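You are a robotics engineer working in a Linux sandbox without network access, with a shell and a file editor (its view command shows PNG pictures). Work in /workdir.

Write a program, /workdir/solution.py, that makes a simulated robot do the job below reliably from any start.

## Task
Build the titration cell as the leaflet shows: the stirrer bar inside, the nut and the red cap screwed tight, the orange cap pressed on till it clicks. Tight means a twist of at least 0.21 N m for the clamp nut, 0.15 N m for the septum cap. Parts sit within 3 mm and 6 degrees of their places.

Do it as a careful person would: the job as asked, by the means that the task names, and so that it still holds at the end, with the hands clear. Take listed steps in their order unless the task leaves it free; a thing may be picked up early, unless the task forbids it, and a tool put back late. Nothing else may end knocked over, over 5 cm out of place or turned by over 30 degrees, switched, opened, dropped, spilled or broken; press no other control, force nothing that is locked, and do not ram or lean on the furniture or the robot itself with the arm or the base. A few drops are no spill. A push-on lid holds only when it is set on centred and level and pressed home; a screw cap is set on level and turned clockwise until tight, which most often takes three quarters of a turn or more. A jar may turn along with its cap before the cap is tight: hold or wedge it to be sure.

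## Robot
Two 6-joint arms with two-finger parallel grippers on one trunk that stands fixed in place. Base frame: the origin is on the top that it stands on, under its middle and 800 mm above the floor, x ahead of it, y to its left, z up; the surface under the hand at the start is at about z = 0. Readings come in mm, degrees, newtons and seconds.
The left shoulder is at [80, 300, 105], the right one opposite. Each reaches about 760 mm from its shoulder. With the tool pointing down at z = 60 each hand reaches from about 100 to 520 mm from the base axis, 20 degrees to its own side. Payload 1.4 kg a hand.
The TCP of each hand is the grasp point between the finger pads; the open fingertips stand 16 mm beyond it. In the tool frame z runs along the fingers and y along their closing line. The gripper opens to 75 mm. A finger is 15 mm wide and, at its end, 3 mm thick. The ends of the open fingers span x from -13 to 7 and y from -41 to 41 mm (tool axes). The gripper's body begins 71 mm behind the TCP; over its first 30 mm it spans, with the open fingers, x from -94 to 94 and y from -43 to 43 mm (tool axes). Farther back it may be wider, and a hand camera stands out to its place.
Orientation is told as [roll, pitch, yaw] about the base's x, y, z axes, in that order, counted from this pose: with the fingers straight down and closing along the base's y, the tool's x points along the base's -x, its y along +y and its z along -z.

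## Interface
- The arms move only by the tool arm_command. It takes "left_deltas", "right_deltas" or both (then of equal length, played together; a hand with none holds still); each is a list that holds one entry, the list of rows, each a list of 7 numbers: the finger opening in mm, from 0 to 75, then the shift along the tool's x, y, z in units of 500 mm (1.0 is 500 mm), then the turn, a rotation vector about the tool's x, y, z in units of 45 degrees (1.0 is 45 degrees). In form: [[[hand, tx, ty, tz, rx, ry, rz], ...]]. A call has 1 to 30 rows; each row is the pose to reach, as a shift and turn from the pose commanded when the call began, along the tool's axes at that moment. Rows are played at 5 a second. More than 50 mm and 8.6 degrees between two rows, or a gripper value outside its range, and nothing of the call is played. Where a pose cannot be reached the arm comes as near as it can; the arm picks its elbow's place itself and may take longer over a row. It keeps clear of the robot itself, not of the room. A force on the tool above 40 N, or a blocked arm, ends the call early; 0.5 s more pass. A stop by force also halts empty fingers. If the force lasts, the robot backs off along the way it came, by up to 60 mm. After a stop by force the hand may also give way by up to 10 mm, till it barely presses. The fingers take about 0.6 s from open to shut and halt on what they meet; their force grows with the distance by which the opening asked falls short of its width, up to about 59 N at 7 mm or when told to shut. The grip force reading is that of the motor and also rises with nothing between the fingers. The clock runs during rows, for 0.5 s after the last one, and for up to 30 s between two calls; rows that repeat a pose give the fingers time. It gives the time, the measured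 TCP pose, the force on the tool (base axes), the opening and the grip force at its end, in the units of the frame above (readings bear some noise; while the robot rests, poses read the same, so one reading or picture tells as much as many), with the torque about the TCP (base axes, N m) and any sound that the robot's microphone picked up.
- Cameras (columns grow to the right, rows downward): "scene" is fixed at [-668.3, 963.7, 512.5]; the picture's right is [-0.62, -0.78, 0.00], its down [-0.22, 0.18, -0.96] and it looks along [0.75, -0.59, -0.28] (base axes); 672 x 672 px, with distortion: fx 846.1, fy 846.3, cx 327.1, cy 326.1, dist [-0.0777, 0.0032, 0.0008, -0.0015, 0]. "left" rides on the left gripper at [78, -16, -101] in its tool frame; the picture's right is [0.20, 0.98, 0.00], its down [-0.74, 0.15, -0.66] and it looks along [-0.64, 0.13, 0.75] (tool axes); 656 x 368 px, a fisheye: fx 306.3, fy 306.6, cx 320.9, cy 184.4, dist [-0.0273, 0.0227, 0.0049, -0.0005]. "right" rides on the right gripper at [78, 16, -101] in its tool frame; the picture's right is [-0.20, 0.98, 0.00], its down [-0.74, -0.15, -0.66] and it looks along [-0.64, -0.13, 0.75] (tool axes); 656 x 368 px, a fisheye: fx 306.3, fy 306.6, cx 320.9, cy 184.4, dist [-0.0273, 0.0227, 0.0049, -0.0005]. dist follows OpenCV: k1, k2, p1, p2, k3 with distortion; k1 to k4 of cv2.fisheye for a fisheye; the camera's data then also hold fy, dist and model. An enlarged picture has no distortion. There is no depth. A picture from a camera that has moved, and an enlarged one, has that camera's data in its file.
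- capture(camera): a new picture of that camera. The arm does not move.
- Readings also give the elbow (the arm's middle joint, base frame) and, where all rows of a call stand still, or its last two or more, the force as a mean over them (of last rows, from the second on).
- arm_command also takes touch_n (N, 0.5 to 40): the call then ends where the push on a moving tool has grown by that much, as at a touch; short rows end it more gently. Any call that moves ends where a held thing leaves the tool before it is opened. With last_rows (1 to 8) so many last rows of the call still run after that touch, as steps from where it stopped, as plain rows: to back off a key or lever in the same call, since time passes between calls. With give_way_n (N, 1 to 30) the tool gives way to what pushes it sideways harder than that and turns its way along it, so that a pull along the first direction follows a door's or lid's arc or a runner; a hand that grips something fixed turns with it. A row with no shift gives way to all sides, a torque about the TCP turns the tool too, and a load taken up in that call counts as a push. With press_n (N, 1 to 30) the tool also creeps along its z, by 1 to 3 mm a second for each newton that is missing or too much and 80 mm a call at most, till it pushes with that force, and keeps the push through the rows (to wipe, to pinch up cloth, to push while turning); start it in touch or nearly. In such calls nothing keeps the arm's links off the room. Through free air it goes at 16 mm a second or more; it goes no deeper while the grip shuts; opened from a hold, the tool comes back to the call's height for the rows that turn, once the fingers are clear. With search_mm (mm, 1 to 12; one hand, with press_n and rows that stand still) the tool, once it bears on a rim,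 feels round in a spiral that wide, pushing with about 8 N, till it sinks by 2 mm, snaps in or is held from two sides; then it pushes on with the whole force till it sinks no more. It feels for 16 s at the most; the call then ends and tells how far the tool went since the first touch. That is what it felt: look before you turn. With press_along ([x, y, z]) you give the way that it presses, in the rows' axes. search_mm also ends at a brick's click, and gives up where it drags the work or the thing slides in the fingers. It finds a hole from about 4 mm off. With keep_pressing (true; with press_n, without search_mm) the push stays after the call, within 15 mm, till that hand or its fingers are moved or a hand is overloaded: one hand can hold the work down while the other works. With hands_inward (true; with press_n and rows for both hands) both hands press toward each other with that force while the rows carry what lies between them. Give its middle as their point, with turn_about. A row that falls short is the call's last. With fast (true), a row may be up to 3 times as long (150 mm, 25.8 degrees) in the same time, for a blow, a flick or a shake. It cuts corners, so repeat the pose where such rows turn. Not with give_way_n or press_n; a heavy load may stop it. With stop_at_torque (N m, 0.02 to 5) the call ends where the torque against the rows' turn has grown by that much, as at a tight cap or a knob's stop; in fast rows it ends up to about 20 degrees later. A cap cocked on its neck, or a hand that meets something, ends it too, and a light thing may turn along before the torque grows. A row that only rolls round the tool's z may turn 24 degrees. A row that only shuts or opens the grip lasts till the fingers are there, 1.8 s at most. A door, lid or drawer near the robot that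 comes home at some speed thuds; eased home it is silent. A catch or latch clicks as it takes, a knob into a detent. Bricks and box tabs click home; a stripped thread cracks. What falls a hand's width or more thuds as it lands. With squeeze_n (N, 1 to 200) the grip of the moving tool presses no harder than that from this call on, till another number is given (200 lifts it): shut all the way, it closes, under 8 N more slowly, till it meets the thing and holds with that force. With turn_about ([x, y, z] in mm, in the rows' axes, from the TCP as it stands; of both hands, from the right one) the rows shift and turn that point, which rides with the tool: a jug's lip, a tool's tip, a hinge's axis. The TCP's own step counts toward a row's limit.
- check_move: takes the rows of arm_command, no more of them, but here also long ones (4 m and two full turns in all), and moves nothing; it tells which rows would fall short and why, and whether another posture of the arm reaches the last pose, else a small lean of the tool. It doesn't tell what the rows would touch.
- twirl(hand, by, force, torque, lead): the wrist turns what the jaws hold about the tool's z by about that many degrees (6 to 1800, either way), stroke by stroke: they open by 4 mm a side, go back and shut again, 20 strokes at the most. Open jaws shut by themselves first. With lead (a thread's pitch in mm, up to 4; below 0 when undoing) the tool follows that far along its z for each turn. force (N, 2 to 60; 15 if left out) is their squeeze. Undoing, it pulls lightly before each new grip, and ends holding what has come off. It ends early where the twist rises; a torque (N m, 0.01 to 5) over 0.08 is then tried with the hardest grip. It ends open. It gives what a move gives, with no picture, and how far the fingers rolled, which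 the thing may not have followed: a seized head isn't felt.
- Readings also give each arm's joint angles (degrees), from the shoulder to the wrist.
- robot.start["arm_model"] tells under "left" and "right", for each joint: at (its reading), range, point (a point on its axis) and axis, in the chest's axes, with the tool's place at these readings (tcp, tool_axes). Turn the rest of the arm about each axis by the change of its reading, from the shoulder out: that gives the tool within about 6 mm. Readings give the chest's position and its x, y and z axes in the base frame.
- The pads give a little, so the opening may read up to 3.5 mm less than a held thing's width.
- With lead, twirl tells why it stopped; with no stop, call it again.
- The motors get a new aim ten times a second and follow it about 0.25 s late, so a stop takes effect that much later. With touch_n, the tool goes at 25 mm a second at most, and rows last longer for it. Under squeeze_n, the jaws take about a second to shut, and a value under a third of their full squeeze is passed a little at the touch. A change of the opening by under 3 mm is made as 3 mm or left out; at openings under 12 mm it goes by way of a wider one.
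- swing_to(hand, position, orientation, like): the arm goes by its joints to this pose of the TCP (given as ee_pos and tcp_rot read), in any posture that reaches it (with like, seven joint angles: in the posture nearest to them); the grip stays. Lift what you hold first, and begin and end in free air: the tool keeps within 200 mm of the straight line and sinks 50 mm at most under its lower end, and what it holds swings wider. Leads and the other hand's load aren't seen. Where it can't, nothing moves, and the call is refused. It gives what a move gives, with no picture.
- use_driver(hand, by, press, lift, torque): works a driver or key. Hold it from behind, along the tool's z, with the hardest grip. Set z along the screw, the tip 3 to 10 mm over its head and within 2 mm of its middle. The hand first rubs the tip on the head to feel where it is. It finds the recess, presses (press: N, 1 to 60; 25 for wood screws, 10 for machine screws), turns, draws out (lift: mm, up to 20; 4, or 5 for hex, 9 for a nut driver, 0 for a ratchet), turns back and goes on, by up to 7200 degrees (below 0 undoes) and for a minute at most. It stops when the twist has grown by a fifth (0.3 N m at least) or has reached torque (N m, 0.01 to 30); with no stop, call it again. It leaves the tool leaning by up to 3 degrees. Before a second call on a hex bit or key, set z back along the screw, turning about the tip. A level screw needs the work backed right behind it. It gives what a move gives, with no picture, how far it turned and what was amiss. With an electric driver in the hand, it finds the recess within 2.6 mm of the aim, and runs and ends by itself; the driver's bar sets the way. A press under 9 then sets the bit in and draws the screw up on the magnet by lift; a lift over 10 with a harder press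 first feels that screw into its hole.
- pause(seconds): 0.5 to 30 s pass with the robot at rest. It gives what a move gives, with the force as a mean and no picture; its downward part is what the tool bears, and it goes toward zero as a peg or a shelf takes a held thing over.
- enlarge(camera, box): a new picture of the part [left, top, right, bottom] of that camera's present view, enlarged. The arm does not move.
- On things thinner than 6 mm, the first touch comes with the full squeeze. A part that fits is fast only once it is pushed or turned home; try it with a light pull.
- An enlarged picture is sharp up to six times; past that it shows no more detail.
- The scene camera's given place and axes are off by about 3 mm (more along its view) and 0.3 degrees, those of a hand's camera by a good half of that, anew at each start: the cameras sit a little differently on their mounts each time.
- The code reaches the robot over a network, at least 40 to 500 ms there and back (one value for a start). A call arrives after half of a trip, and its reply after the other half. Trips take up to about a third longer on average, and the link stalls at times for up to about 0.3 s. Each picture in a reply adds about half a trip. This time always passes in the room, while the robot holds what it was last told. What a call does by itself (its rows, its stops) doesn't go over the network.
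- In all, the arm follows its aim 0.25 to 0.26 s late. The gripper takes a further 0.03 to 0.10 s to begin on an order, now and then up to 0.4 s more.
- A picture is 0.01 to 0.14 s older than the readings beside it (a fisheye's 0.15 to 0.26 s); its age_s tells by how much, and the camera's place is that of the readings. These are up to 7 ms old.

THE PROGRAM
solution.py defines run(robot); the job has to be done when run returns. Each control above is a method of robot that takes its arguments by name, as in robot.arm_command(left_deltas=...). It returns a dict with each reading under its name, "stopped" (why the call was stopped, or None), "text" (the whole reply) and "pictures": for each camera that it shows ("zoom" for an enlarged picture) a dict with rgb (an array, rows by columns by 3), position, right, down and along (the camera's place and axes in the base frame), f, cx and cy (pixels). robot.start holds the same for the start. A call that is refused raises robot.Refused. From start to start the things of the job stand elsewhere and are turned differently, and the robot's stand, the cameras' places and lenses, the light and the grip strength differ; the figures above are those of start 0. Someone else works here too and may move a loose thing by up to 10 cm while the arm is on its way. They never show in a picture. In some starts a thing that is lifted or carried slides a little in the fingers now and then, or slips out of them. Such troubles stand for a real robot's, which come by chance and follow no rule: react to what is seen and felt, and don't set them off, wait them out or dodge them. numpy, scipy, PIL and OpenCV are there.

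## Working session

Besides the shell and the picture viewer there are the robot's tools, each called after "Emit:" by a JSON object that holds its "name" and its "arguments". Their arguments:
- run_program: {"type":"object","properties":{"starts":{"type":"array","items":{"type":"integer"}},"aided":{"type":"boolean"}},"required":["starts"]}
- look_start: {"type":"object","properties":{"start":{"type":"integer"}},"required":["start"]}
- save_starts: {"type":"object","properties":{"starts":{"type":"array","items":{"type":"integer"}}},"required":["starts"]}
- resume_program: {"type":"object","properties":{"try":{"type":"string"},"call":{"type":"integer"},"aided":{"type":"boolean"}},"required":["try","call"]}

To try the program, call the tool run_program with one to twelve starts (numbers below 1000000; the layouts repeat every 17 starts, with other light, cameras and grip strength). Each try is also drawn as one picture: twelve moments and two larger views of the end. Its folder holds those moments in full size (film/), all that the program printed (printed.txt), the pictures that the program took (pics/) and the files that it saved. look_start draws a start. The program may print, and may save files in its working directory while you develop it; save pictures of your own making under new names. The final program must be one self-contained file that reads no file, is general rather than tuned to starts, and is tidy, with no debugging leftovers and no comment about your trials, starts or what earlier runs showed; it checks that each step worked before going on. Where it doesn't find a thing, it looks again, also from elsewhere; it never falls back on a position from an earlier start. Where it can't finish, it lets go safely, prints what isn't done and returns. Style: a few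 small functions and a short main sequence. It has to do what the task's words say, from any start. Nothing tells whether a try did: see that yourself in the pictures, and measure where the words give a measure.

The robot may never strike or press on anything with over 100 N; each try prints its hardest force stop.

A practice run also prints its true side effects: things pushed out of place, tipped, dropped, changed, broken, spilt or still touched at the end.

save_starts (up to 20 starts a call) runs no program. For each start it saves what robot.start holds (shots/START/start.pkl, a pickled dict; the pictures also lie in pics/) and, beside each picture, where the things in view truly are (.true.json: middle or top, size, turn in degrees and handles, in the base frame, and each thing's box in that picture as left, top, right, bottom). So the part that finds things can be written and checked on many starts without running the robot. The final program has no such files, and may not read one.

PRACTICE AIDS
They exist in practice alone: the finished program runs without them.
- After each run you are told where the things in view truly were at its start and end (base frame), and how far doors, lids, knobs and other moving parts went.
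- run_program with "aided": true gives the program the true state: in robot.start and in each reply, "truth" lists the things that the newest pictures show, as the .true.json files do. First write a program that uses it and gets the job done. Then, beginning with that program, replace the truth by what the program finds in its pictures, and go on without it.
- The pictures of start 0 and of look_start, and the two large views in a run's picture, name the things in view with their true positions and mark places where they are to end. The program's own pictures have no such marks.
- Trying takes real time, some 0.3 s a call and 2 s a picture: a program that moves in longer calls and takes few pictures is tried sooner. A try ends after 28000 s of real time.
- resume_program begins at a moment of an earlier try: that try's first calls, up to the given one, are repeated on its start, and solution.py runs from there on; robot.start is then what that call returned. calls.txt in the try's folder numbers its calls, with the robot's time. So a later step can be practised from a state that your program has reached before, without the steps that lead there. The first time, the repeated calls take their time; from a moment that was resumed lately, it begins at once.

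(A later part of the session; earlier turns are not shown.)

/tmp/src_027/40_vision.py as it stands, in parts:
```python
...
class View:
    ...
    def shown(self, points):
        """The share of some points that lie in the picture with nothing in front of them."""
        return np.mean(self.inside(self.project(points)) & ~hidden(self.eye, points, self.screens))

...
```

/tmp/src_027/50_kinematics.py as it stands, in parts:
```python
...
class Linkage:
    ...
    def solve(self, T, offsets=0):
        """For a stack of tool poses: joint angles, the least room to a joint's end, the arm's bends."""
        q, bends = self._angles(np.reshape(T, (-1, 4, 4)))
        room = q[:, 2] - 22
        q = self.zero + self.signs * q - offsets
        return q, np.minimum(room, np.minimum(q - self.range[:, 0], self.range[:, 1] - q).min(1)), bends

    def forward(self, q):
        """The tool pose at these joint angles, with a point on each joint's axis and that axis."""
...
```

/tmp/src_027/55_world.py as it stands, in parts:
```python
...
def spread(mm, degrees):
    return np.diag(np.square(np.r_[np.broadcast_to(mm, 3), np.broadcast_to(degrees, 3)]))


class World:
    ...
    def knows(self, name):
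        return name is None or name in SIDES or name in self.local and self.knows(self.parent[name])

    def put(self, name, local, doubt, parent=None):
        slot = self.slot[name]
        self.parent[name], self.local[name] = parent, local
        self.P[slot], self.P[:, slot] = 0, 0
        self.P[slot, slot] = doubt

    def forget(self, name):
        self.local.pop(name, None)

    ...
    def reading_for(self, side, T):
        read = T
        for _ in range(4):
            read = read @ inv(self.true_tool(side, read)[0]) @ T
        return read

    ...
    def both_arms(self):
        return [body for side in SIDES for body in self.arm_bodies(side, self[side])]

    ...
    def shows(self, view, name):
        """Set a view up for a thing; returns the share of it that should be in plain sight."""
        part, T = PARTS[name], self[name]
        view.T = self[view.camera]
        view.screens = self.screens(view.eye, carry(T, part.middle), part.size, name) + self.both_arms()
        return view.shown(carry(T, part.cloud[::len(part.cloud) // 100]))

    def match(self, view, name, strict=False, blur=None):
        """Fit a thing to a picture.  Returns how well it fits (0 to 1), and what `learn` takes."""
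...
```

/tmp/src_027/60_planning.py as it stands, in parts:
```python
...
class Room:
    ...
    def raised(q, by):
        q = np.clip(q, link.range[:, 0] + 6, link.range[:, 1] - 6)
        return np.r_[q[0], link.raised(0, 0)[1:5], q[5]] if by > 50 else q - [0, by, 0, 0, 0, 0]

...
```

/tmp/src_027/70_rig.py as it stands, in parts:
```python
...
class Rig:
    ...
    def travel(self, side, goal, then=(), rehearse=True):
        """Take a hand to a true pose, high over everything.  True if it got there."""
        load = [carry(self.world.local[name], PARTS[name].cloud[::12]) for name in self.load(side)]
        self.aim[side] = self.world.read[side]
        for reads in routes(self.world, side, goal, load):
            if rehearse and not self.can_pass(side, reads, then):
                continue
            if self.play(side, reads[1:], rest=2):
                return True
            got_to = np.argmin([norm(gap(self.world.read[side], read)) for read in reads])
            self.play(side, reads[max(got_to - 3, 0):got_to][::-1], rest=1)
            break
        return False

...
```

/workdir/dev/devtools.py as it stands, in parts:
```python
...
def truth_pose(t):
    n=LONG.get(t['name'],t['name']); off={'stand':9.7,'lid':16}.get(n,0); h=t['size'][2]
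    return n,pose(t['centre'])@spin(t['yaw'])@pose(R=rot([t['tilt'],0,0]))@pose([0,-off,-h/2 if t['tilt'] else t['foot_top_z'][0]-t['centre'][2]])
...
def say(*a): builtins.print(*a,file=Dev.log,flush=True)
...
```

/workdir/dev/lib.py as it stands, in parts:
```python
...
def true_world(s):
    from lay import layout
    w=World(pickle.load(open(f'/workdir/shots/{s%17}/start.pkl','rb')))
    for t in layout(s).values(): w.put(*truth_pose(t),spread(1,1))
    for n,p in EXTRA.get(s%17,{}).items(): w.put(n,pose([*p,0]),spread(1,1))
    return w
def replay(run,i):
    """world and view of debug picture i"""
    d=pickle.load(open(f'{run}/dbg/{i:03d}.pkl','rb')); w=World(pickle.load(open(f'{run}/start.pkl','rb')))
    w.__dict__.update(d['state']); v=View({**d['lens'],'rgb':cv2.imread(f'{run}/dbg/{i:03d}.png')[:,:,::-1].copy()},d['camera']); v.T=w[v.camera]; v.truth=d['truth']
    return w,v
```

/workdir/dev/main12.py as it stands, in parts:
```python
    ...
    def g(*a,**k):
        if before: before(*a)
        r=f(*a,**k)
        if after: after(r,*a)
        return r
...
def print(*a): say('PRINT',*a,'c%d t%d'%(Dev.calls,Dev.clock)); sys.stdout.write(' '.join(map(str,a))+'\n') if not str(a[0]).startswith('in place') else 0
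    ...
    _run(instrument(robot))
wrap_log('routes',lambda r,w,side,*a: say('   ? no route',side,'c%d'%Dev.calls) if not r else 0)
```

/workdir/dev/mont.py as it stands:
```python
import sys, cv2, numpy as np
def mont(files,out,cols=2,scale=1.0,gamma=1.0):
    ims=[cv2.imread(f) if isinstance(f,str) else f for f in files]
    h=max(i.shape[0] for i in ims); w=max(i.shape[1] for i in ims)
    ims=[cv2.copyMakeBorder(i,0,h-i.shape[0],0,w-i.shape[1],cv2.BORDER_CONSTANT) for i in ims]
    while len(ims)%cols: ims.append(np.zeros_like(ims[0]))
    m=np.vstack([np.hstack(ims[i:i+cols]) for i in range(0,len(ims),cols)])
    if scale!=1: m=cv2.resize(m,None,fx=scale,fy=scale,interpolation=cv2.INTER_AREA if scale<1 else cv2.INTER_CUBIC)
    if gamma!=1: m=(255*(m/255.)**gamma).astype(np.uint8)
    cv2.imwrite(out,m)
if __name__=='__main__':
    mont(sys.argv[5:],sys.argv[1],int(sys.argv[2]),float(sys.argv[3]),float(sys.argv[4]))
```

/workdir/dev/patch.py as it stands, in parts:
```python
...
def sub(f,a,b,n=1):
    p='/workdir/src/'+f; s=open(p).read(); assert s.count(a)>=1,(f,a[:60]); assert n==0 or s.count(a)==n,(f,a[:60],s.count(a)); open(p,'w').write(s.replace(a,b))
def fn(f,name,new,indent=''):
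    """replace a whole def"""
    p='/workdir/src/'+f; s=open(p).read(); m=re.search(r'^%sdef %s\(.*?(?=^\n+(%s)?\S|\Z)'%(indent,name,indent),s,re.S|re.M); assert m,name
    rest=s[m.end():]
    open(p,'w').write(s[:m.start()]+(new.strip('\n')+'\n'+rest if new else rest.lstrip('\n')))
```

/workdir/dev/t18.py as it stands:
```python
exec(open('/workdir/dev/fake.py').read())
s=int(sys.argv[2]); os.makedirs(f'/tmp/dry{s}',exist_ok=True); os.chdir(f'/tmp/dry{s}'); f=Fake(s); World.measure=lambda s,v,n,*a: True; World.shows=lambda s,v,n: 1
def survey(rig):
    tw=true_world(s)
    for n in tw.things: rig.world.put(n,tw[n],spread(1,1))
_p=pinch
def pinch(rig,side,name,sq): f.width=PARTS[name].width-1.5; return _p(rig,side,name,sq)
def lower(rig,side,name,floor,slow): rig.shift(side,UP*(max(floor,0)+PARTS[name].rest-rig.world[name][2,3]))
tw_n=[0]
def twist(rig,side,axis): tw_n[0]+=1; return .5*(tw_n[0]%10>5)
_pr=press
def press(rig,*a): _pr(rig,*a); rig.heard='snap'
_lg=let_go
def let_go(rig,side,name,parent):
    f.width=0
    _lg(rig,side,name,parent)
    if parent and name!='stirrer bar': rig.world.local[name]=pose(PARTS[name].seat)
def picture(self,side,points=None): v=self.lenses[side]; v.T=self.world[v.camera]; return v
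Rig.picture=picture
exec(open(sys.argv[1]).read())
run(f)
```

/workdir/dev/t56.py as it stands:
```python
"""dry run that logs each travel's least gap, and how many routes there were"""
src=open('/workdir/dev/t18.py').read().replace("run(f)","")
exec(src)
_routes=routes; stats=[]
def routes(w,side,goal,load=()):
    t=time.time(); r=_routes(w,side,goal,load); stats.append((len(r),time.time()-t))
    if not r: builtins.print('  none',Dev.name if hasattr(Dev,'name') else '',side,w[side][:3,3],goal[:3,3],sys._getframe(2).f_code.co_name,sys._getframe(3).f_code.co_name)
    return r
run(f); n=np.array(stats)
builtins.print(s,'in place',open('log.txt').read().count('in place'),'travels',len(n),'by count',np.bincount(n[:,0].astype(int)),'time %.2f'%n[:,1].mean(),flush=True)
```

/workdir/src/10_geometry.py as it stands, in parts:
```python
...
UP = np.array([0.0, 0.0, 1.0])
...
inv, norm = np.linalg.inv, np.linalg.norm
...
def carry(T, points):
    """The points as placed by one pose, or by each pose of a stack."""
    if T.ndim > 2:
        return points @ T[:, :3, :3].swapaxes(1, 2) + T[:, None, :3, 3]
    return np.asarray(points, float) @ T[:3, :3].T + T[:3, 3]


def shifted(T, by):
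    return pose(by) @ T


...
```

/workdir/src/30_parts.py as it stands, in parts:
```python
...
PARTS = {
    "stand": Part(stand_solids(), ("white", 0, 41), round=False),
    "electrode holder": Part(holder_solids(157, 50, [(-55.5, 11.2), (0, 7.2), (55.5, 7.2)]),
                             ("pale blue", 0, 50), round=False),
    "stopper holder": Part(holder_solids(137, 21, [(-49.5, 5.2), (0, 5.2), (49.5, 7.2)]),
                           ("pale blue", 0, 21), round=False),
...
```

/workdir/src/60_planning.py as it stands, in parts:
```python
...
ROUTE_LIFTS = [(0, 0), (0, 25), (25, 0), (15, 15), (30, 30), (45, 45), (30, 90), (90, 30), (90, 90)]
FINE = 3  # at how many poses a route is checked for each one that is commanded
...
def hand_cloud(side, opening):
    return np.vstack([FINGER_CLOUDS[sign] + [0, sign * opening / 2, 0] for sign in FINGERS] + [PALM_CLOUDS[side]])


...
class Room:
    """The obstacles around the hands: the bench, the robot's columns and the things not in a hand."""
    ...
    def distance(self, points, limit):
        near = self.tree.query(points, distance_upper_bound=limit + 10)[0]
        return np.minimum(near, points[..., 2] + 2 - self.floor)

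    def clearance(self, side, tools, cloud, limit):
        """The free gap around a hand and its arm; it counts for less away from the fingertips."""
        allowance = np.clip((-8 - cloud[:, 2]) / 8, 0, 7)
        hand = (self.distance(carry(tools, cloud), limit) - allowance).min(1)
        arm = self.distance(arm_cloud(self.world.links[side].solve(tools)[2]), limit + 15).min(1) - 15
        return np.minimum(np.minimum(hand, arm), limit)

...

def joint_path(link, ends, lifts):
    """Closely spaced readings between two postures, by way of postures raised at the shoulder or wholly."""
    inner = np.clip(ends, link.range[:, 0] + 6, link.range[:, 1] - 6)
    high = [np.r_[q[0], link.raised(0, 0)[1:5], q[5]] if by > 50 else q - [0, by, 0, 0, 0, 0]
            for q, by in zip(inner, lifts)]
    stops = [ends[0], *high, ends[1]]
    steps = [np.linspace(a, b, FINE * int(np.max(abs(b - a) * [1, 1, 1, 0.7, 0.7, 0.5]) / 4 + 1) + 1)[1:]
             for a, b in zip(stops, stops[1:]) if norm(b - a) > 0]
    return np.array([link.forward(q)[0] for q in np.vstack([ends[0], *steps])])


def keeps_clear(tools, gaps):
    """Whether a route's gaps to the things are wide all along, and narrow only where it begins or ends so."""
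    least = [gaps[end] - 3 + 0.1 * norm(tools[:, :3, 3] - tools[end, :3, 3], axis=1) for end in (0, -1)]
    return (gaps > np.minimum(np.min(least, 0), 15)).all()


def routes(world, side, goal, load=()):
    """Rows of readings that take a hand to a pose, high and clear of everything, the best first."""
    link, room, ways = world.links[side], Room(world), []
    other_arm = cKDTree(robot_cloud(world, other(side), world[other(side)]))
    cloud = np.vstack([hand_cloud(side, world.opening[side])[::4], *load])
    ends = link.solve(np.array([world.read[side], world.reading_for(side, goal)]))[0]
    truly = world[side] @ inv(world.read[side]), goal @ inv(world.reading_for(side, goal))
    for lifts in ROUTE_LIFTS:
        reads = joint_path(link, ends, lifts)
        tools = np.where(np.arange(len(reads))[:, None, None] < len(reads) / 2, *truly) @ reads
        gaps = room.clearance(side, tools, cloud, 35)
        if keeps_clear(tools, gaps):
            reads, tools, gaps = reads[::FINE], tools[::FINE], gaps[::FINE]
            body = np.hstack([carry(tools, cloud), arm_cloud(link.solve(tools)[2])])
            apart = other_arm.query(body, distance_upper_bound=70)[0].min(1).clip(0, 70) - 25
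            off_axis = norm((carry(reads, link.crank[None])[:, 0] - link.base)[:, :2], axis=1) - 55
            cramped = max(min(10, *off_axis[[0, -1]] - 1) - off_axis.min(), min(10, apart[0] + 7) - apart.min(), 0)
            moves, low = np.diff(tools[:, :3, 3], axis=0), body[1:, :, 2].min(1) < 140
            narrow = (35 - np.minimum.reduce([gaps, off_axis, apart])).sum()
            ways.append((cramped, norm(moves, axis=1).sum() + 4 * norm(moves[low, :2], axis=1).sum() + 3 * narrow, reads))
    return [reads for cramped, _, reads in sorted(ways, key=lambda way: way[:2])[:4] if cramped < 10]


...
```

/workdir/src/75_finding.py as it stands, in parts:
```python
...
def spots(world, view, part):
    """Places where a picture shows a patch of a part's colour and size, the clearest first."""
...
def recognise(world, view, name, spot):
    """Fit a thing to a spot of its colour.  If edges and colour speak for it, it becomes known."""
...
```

```bash
cd /workdir && python3 - <<'EOF'
s=open('dev/t56.py').read()
s=s.replace("    if not r: builtins","    if not r: pickle.dump((w.__dict__|{'links':None},side,goal,load),open('/tmp/none_%d_%d.pkl'%(s,len(stats)),'wb'))\n    if not r: builtins")
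open('dev/t56.py','w').write(s)
EOF
cat > dev/t57.py <<'EOF'
exec(open('/workdir/dev/lib.py').read())
np.set_printoptions(precision=0,suppress=True,linewidth=220)
d,side,goal,load=pickle.load(open(sys.argv[1],'rb')); w=true_world(int(sys.argv[1].split('_')[1])); d.pop('links'); w.__dict__.update(d)
link,room=w.links[side],Room(w); cloud=np.vstack([hand_cloud(side,w.opening[side])[::4],*load])
ends=link.solve(np.array([w.read[side],w.reading_for(side,goal)]))[0]; print(ends)
for lifts in ROUTE_LIFTS:
    T=joint_path(link,ends,lifts); g=room.clearance(side,T,cloud,35); dd=[norm(T[:,:3,3]-T[e,:3,3],axis=1) for e in(0,-1)]
    least=np.minimum(np.minimum(g[0]+.1*dd[0],g[-1]+.1*dd[1])-3,15); i=np.argmin(g-least); P=carry(T[i],cloud); j=room.distance(P,35).argmin()
    print(lifts,'ends %.0f %.0f'%(g[0],g[-1]),'worst %.0f (least %.0f) at %d/%d'%(g[i],least[i],i,len(T)),'d %.0f %.0f'%(dd[0][i],dd[1][i]),'point',cloud[j],'at',P[j],'ok' if keeps_clear(T,g) else '')
EOF
export OMP_NUM_THREADS=1 OPENBLAS_NUM_THREADS=1; rm -f /tmp/none_*; (for s in 3 11; do python3 dev/t56.py /workdir/dev/main12.py $s >/dev/null 2>&1 & done; wait); for f in $(ls /tmp/none_3_* | head -1) $(ls /tmp/none_11_* | head -1); do python3 dev/t57.py $f; done
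```

```text
[[-40. -20.  96.  75.  90. -70.]
 [ 87.   6.  90.  56. 146.  57.]]
(0, 0) ends 35 35 worst 35 (least 15) at 0/97 d 0 561 point [  7. -40.  16.] at [213. 473. 221.] ok
(0, 25) ends 35 35 worst 35 (least 15) at 0/118 d 0 561 point [  7. -40.  16.] at [213. 473. 221.] ok
(25, 0) ends 35 35 worst 35 (least 15) at 0/118 d 0 561 point [  7. -40.  16.] at [213. 473. 221.] ok
(15, 15) ends 35 35 worst 35 (least 15) at 0/121 d 0 561 point [  7. -40.  16.] at [213. 473. 221.] ok
(30, 30) ends 35 35 worst 35 (least 15) at 0/145 d 0 561 point [  7. -40.  16.] at [213. 473. 221.] ok
(45, 45) ends 35 35 worst 35 (least 15) at 0/169 d 0 561 point [  7. -40.  16.] at [213. 473. 221.] ok
(30, 90) ends 35 35 worst 7 (least 15) at 138/151 d 533 67 point [ 100.  -30. -124.] at [-18.  13. 250.] 
(90, 30) ends 35 35 worst 35 (least 15) at 0/124 d 0 561 point [  7. -40.  16.] at [213. 473. 221.] ok
(90, 90) ends 35 35 worst 7 (least 15) at 117/130 d 533 67 point [ 100.  -30. -124.] at [-18.  13. 250.] 
[[ 40.  11.  93.  48.  61. -42.]
 [ 70. -24.  97.  73. 113.  30.]]
(0, 0) ends 35 8 worst 1 (least 14) at 17/31 d 134 88 point [64.  5. 73.] at [216. -54. 117.] 
(0, 25) ends 35 8 worst 6 (least 10) at 27/67 d 210 42 point [66.  7. 77.] at [204. -66. 185.] 
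(25, 0) ends 35 8 worst 0 (least 9) at 41/52 d 191 37 point [65. -3. 72.] at [206. -75. 165.] 
(15, 15) ends 35 8 worst 6 (least 10) at 30/55 d 210 42 point [66.  7. 77.] at [204. -66. 185.] 
(30, 30) ends 35 8 worst 8 (least 7) at 76/79 d 227 11 point [66.  4. 74.] at [174. -99. 168.] ok
(45, 45) ends 35 8 worst 8 (least 7) at 100/103 d 227 11 point [66.  4. 74.] at [174. -99. 168.] ok
(30, 90) ends 35 8 worst 0 (least 8) at 64/70 d 223 23 point [59. -2. 64.] at [148. -91. 164.] 
(90, 30) ends 35 8 worst 8 (least 7) at 76/79 d 227 11 point [66.  4. 74.] at [174. -99. 168.] ok
(90, 90) ends 35 8 worst 1 (least 9) at 47/70 d 223 32 point [52. -5. 58.] at [ 141. -101.  165.] 
```

```bash
cd /workdir && python3 - <<'EOF'
exec(open('/workdir/dev/patch.py').read())
fn('60_planning.py','joint_path','''
def joint_path(link, ends, rise, lifts):
    """Closely spaced readings from one to another: straight up, on up at the shoulder or wholly, and down."""
    first, last, *over = link.solve(np.array([shifted(T, UP * z) for z in (0, rise) for T in ends]))[0]
    over = np.clip(over, link.range[:, 0] + 6, link.range[:, 1] - 6)
    high = [np.r_[q[0], link.raised(0, 0)[1:5], q[5]] if by > 50 else q - [0, by, 0, 0, 0, 0]
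            for q, by in zip(over, lifts)]
    stops = [first, over[0], *high, over[1], last] if rise else [first, *high, last]
    steps = [np.linspace(a, b, FINE * int(np.max(abs(b - a) * [1, 1, 1, 0.7, 0.7, 0.5]) / 4 + 1) + 1)[1:]
             for a, b in zip(stops, stops[1:]) if norm(b - a) > 0]
    return np.array([link.forward(q)[0] for q in np.vstack([first, *steps])])
''')
sub('60_planning.py',"def routes(world, side, goal, load=()):","def routes(world, side, goal, load, rise):")
sub('60_planning.py',"""    ends = link.solve(np.array([world.read[side], world.reading_for(side, goal)]))[0]
    truly = world[side] @ inv(world.read[side]), goal @ inv(world.reading_for(side, goal))
""","""    ends = world.read[side], world.reading_for(side, goal)
    truly = world[side] @ inv(ends[0]), goal @ inv(ends[1])
""")
sub('60_planning.py',"joint_path(link, ends, lifts)\n","joint_path(link, ends, rise, lifts)\n")
sub('60_planning.py',"""            ways.append((cramped, norm(moves, axis=1).sum() + 4 * norm(moves[low, :2], axis=1).sum() + 3 * narrow, reads))
""","""            cost = norm(moves, axis=1).sum() + 4 * norm(moves[low, :2], axis=1).sum() + 3 * narrow
            ways.append((cramped, cost, reads))
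""")
sub('70_rig.py',"for reads in routes(self.world, side, goal, load):","for reads in (reads for rise in (0, 30, 60) for reads in routes(self.world, side, goal, load, rise)):")
s=open('dev/t56.py').read()
s=s.replace("def routes(w,side,goal,load=()):","def routes(w,side,goal,load,rise):").replace("_routes(w,side,goal,load)","_routes(w,side,goal,load,rise)").replace("'  none',","'  none',rise,").replace("sys._getframe(2).f_code.co_name,sys._getframe(3).f_code.co_name","sys._getframe(3).f_code.co_name,sys._getframe(4).f_code.co_name")
open('dev/t56.py','w').write(s)
s=open('dev/main12.py').read()
s=s.replace("lambda r,w,side,*a: say('   ? no route',side,","lambda r,w,side,*a: say('   ? no route',side,a[-1],")
open('dev/main12.py','w').write(s)
EOF
cat > dev/all56.sh <<'EOF'
#!/bin/bash
cd /workdir; export OMP_NUM_THREADS=1 OPENBLAS_NUM_THREADS=1
printf '%s\n' "$@" | xargs -P2 -I{} sh -c "python3 dev/t56.py /workdir/dev/main12.py {} 2>&1 | grep -v -E 'Warning|_mean|ret =|tight:|clicked:' > /tmp/a56_{}.txt"
for s in "$@"; do cut -c1-150 /tmp/a56_$s.txt | tail -n 7; done
EOF
chmod +x dev/all56.sh; dev/all56.sh 3 11 0 1 2 4 5 6
```

```text
Still running in the background as job /tmp/bash_jobs.1000/5ba75d5d82ac (pid 12405).
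```

```bash
cat /tmp/bash_jobs.1000/5ba75d5d82ac/stdout; cd /workdir; awk '/inspect stand False/{f=1} f' runs/030_start309/log.txt | grep -E '^  i[0-9]+ |refound' | cut -c1-110 | head -12
```

```text
  none 0 green electrode left [229.21 496.05 254.24] [193.51 -62.39 216.12] post_watcher bring
  none 30 green electrode left [229.21 496.05 254.24] [193.51 -62.39 216.12] post_watcher bring
  none 60 green electrode left [229.21 496.05 254.24] [193.51 -62.39 216.12] post_watcher bring
3 in place 10 travels 47 by count [ 3  0  1  1 42] time 1.90
  none 0 green electrode right [333.     3.09 142.37] [179.56 -98.23 258.47] bring g
11 in place 10 travels 45 by count [ 1  1  3  7 33] time 2.68
0 in place 10 travels 45 by count [ 0  0  0  0 45] time 1.04
1 in place 10 travels 45 by count [ 0  0  0  5 40] time 1.96
2 in place 10 travels 44 by count [ 0  1  3  4 36] time 1.95
4 in place 10 travels 46 by count [ 0  1  1  0 44] time 1.14
5 in place 10 travels 44 by count [ 0  0  1  4 39] time 1.53
6 in place 10 travels 47 by count [ 0  0  0  1 46] time 1.38
  i214 stand no [ 289. -306.   21.] [286.0, -281.0, 67.0]
refound stand NOT {'name': 'titration stand', 'centre': [286.0, -281.0, 67.0], 'size': [140.0, 156.0, 134.0], 
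  i260 electrode holder FOUND [ 336. -463.   25.] [340.0, -435.0, 25.0]
refound electrode holder [ 346.1 -429.9   -0. ] [-0.  0.  1.] {'name': 'electrode holder', 'centre': [340.0, -
  i270 stopper holder FOUND [ 207. -378.   10.] [195.0, -342.0, 11.0]
refound stopper holder [ 201.9 -339.9   -0. ] [0. 0. 1.] {'name': 'stopper holder', 'centre': [195.0, -342.0, 
```

```bash
cd /workdir && cat > dev/t58.py <<'EOF'
exec(open('/workdir/dev/lib.py').read())
run='runs/030_start309'; tiles=[]
for i in range(208,256):
    w,v=replay(run,i); t=v.truth.get('stand')
    if not t or v.lens.get('model')!='fisheye': continue
    T=truth_pose(t)[1]; w.forget('stand'); sp=spots(w,v,PARTS['stand'])[:5]
    near=[k for k,s in enumerate(sp) if norm(s[:2]-T[:2,3])<70]
    w.put('stand',T,spread(4,2)); sh=w.shows(v,'stand'); m=w.match(v,'stand',True)[0]
    v.screens=w.both_arms(); bare=v.shown(carry(T,PARTS['stand'].cloud[::50])); w.forget('stand')
    for k in near[:1]: recognise(w,v,'stand',sp[k])
    print(i,'dist %.0f'%norm(v.eye-T[:3,3]),'spot',near,len(sp),'shown %.2f bare %.2f share %.2f'%(sh,bare,m),w.knows('stand'),flush=True)
EOF
timeout 550 python3 dev/t58.py
```

```text
208 dist 603 spot [] 0 shown 0.00 bare 0.00 share 0.00 False
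209 dist 508 spot [] 2 shown 0.00 bare 0.00 share 0.00 False
210 dist 510 spot [] 1 shown 0.00 bare 0.00 share 0.00 False
211 dist 718 spot [] 2 shown 0.07 bare 0.06 share 0.14 False
212 dist 827 spot [] 1 shown 0.00 bare 0.00 share 0.00 False
213 dist 338 spot [0] 3 shown 0.01 bare 0.56 share 0.65 False
214 dist 447 spot [1] 2 shown 0.58 bare 0.88 share 0.80 False
215 dist 507 spot [] 2 shown 0.10 bare 0.11 share 0.66 False
216 dist 345 spot [1] 3 shown 0.08 bare 0.56 share 0.58 False
217 dist 403 spot [1] 3 shown 0.42 bare 1.00 share 0.70 False
218 dist 310 spot [] 4 shown 0.09 bare 0.50 share 0.76 False
219 dist 231 spot [] 3 shown 0.00 bare 0.29 share 0.00 False
220 dist 276 spot [3] 5 shown 0.61 bare 0.91 share 0.80 False
221 dist 580 spot [] 2 shown 0.87 bare 0.99 share 0.74 False
222 dist 509 spot [] 3 shown 0.83 bare 1.00 share 0.76 False
223 dist 980 spot [] 2 shown 0.00 bare 0.00 share 0.00 False
224 dist 768 spot [] 2 shown 0.00 bare 0.00 share 0.00 False
225 dist 280 spot [] 1 shown 0.00 bare 0.00 share 0.00 False
226 dist 710 spot [] 3 shown 0.48 bare 0.50 share 0.65 False
227 dist 473 spot [] 0 shown 0.00 bare 0.00 share 0.00 False
228 dist 320 spot [] 5 shown 0.56 bare 0.89 share 0.60 False
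229 dist 766 spot [] 3 shown 0.00 bare 0.00 share 0.00 False
230 dist 648 spot [] 1 shown 0.00 bare 0.00 share 0.00 False
231 dist 347 spot [] 2 shown 0.00 bare 0.00 share 0.00 False
232 dist 429 spot [] 2 shown 0.00 bare 0.00 share 0.17 False
233 dist 910 spot [] 1 shown 0.00 bare 0.00 share 0.00 False
234 dist 305 spot [] 5 shown 0.50 bare 0.56 share 0.81 False
235 dist 765 spot [] 3 shown 0.28 bare 0.25 share 0.57 False
236 dist 478 spot [] 2 shown 0.42 bare 0.51 share 0.56 False
237 dist 615 spot [] 2 shown 0.00 bare 0.00 share 0.00 False
238 dist 475 spot [] 2 shown 0.00 bare 0.00 share 0.00 False
239 dist 618 spot [] 2 shown 0.85 bare 1.00 share 0.68 False
240 dist 897 spot [] 4 shown 0.70 bare 0.82 share 0.66 False
241 dist 488 spot [] 2 shown 0.00 bare 0.00 share 0.00 False
242 dist 307 spot [1] 5 shown 0.21 bare 0.61 share 0.61 False
243 dist 701 spot [] 2 shown 0.87 bare 1.00 share 0.66 False
244 dist 463 spot [] 2 shown 0.51 bare 0.57 share 0.54 False
245 dist 695 spot [] 2 shown 0.00 bare 0.00 share 0.00 False
246 dist 552 spot [] 2 shown 0.00 bare 0.00 share 0.00 False
247 dist 824 spot [] 3 shown 0.00 bare 0.00 share 0.00 False
250 dist 604 spot [] 0 shown 0.00 bare 0.00 share 0.00 False
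251 dist 507 spot [] 2 shown 0.00 bare 0.00 share 0.00 False
252 dist 511 spot [] 1 shown 0.00 bare 0.00 share 0.00 False
253 dist 717 spot [] 2 shown 0.07 bare 0.06 share 0.14 False
254 dist 828 spot [] 2 shown 0.00 bare 0.00 share 0.00 False
255 dist 337 spot [0] 4 shown 0.02 bare 0.56 share 0.53 False
```

```bash
cd /workdir; ls; ls src dev | head -150; wc -l src/*
```

```text
dev
pics
runs
shots
solution.py
src
start0
dev:
all56.sh
b1.py
b2.py
b3.py
b4.py
b5.py
base.py
crop.py
devtools.py
dig.sh
ex.py
fake.py
filmcrop.py
final.sh
final_v1.py
lay.py
lib.py
m2.py
main1.py
main10.py
main11.py
main12.py
main13.py
main2.py
main20.py
main3.py
main4.py
main5.py
main6.py
main7.py
main8.py
main9.py
meas.py
mk.sh
mont.py
patch.py
prof.py
sh.py
src_027_with_LOG
t1.py
t10.py
t11.py
t12.py
t13.py
t14.py
t15.py
t16.py
t17.py
t18.py
t19.py
t2.py
t20.py
t21.py
t22.py
t23.py
t24.py
t25.py
t26.py
t27.py
t28.py
t29.py
t3.py
t30.py
t31.py
t32.py
t33.py
t34.py
t35.py
t36.py
t37.py
t4.py
t40.py
t41.py
t42.py
t43.py
t44.py
t45.py
t46.py
t47.py
t48.py
t49.py
t5.py
t50.py
t51.py
t52.py
t53.py
t53b.py
t54.py
t55.py
t56.py
t57.py
t58.py
t6.py
t7.py
t8.py
t9.py
timeline.py

src:
10_geometry.py
20_solids.py
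30_parts.py
40_vision.py
50_kinematics.py
55_world.py
60_planning.py
70_rig.py
75_finding.py
80_skills.py
90_main.py
   89 src/10_geometry.py
  123 src/20_solids.py
  125 src/30_parts.py
  137 src/40_vision.py
   98 src/50_kinematics.py
  201 src/55_world.py
  296 src/60_planning.py
  134 src/70_rig.py
  257 src/75_finding.py
  354 src/80_skills.py
  106 src/90_main.py
 1920 total
```

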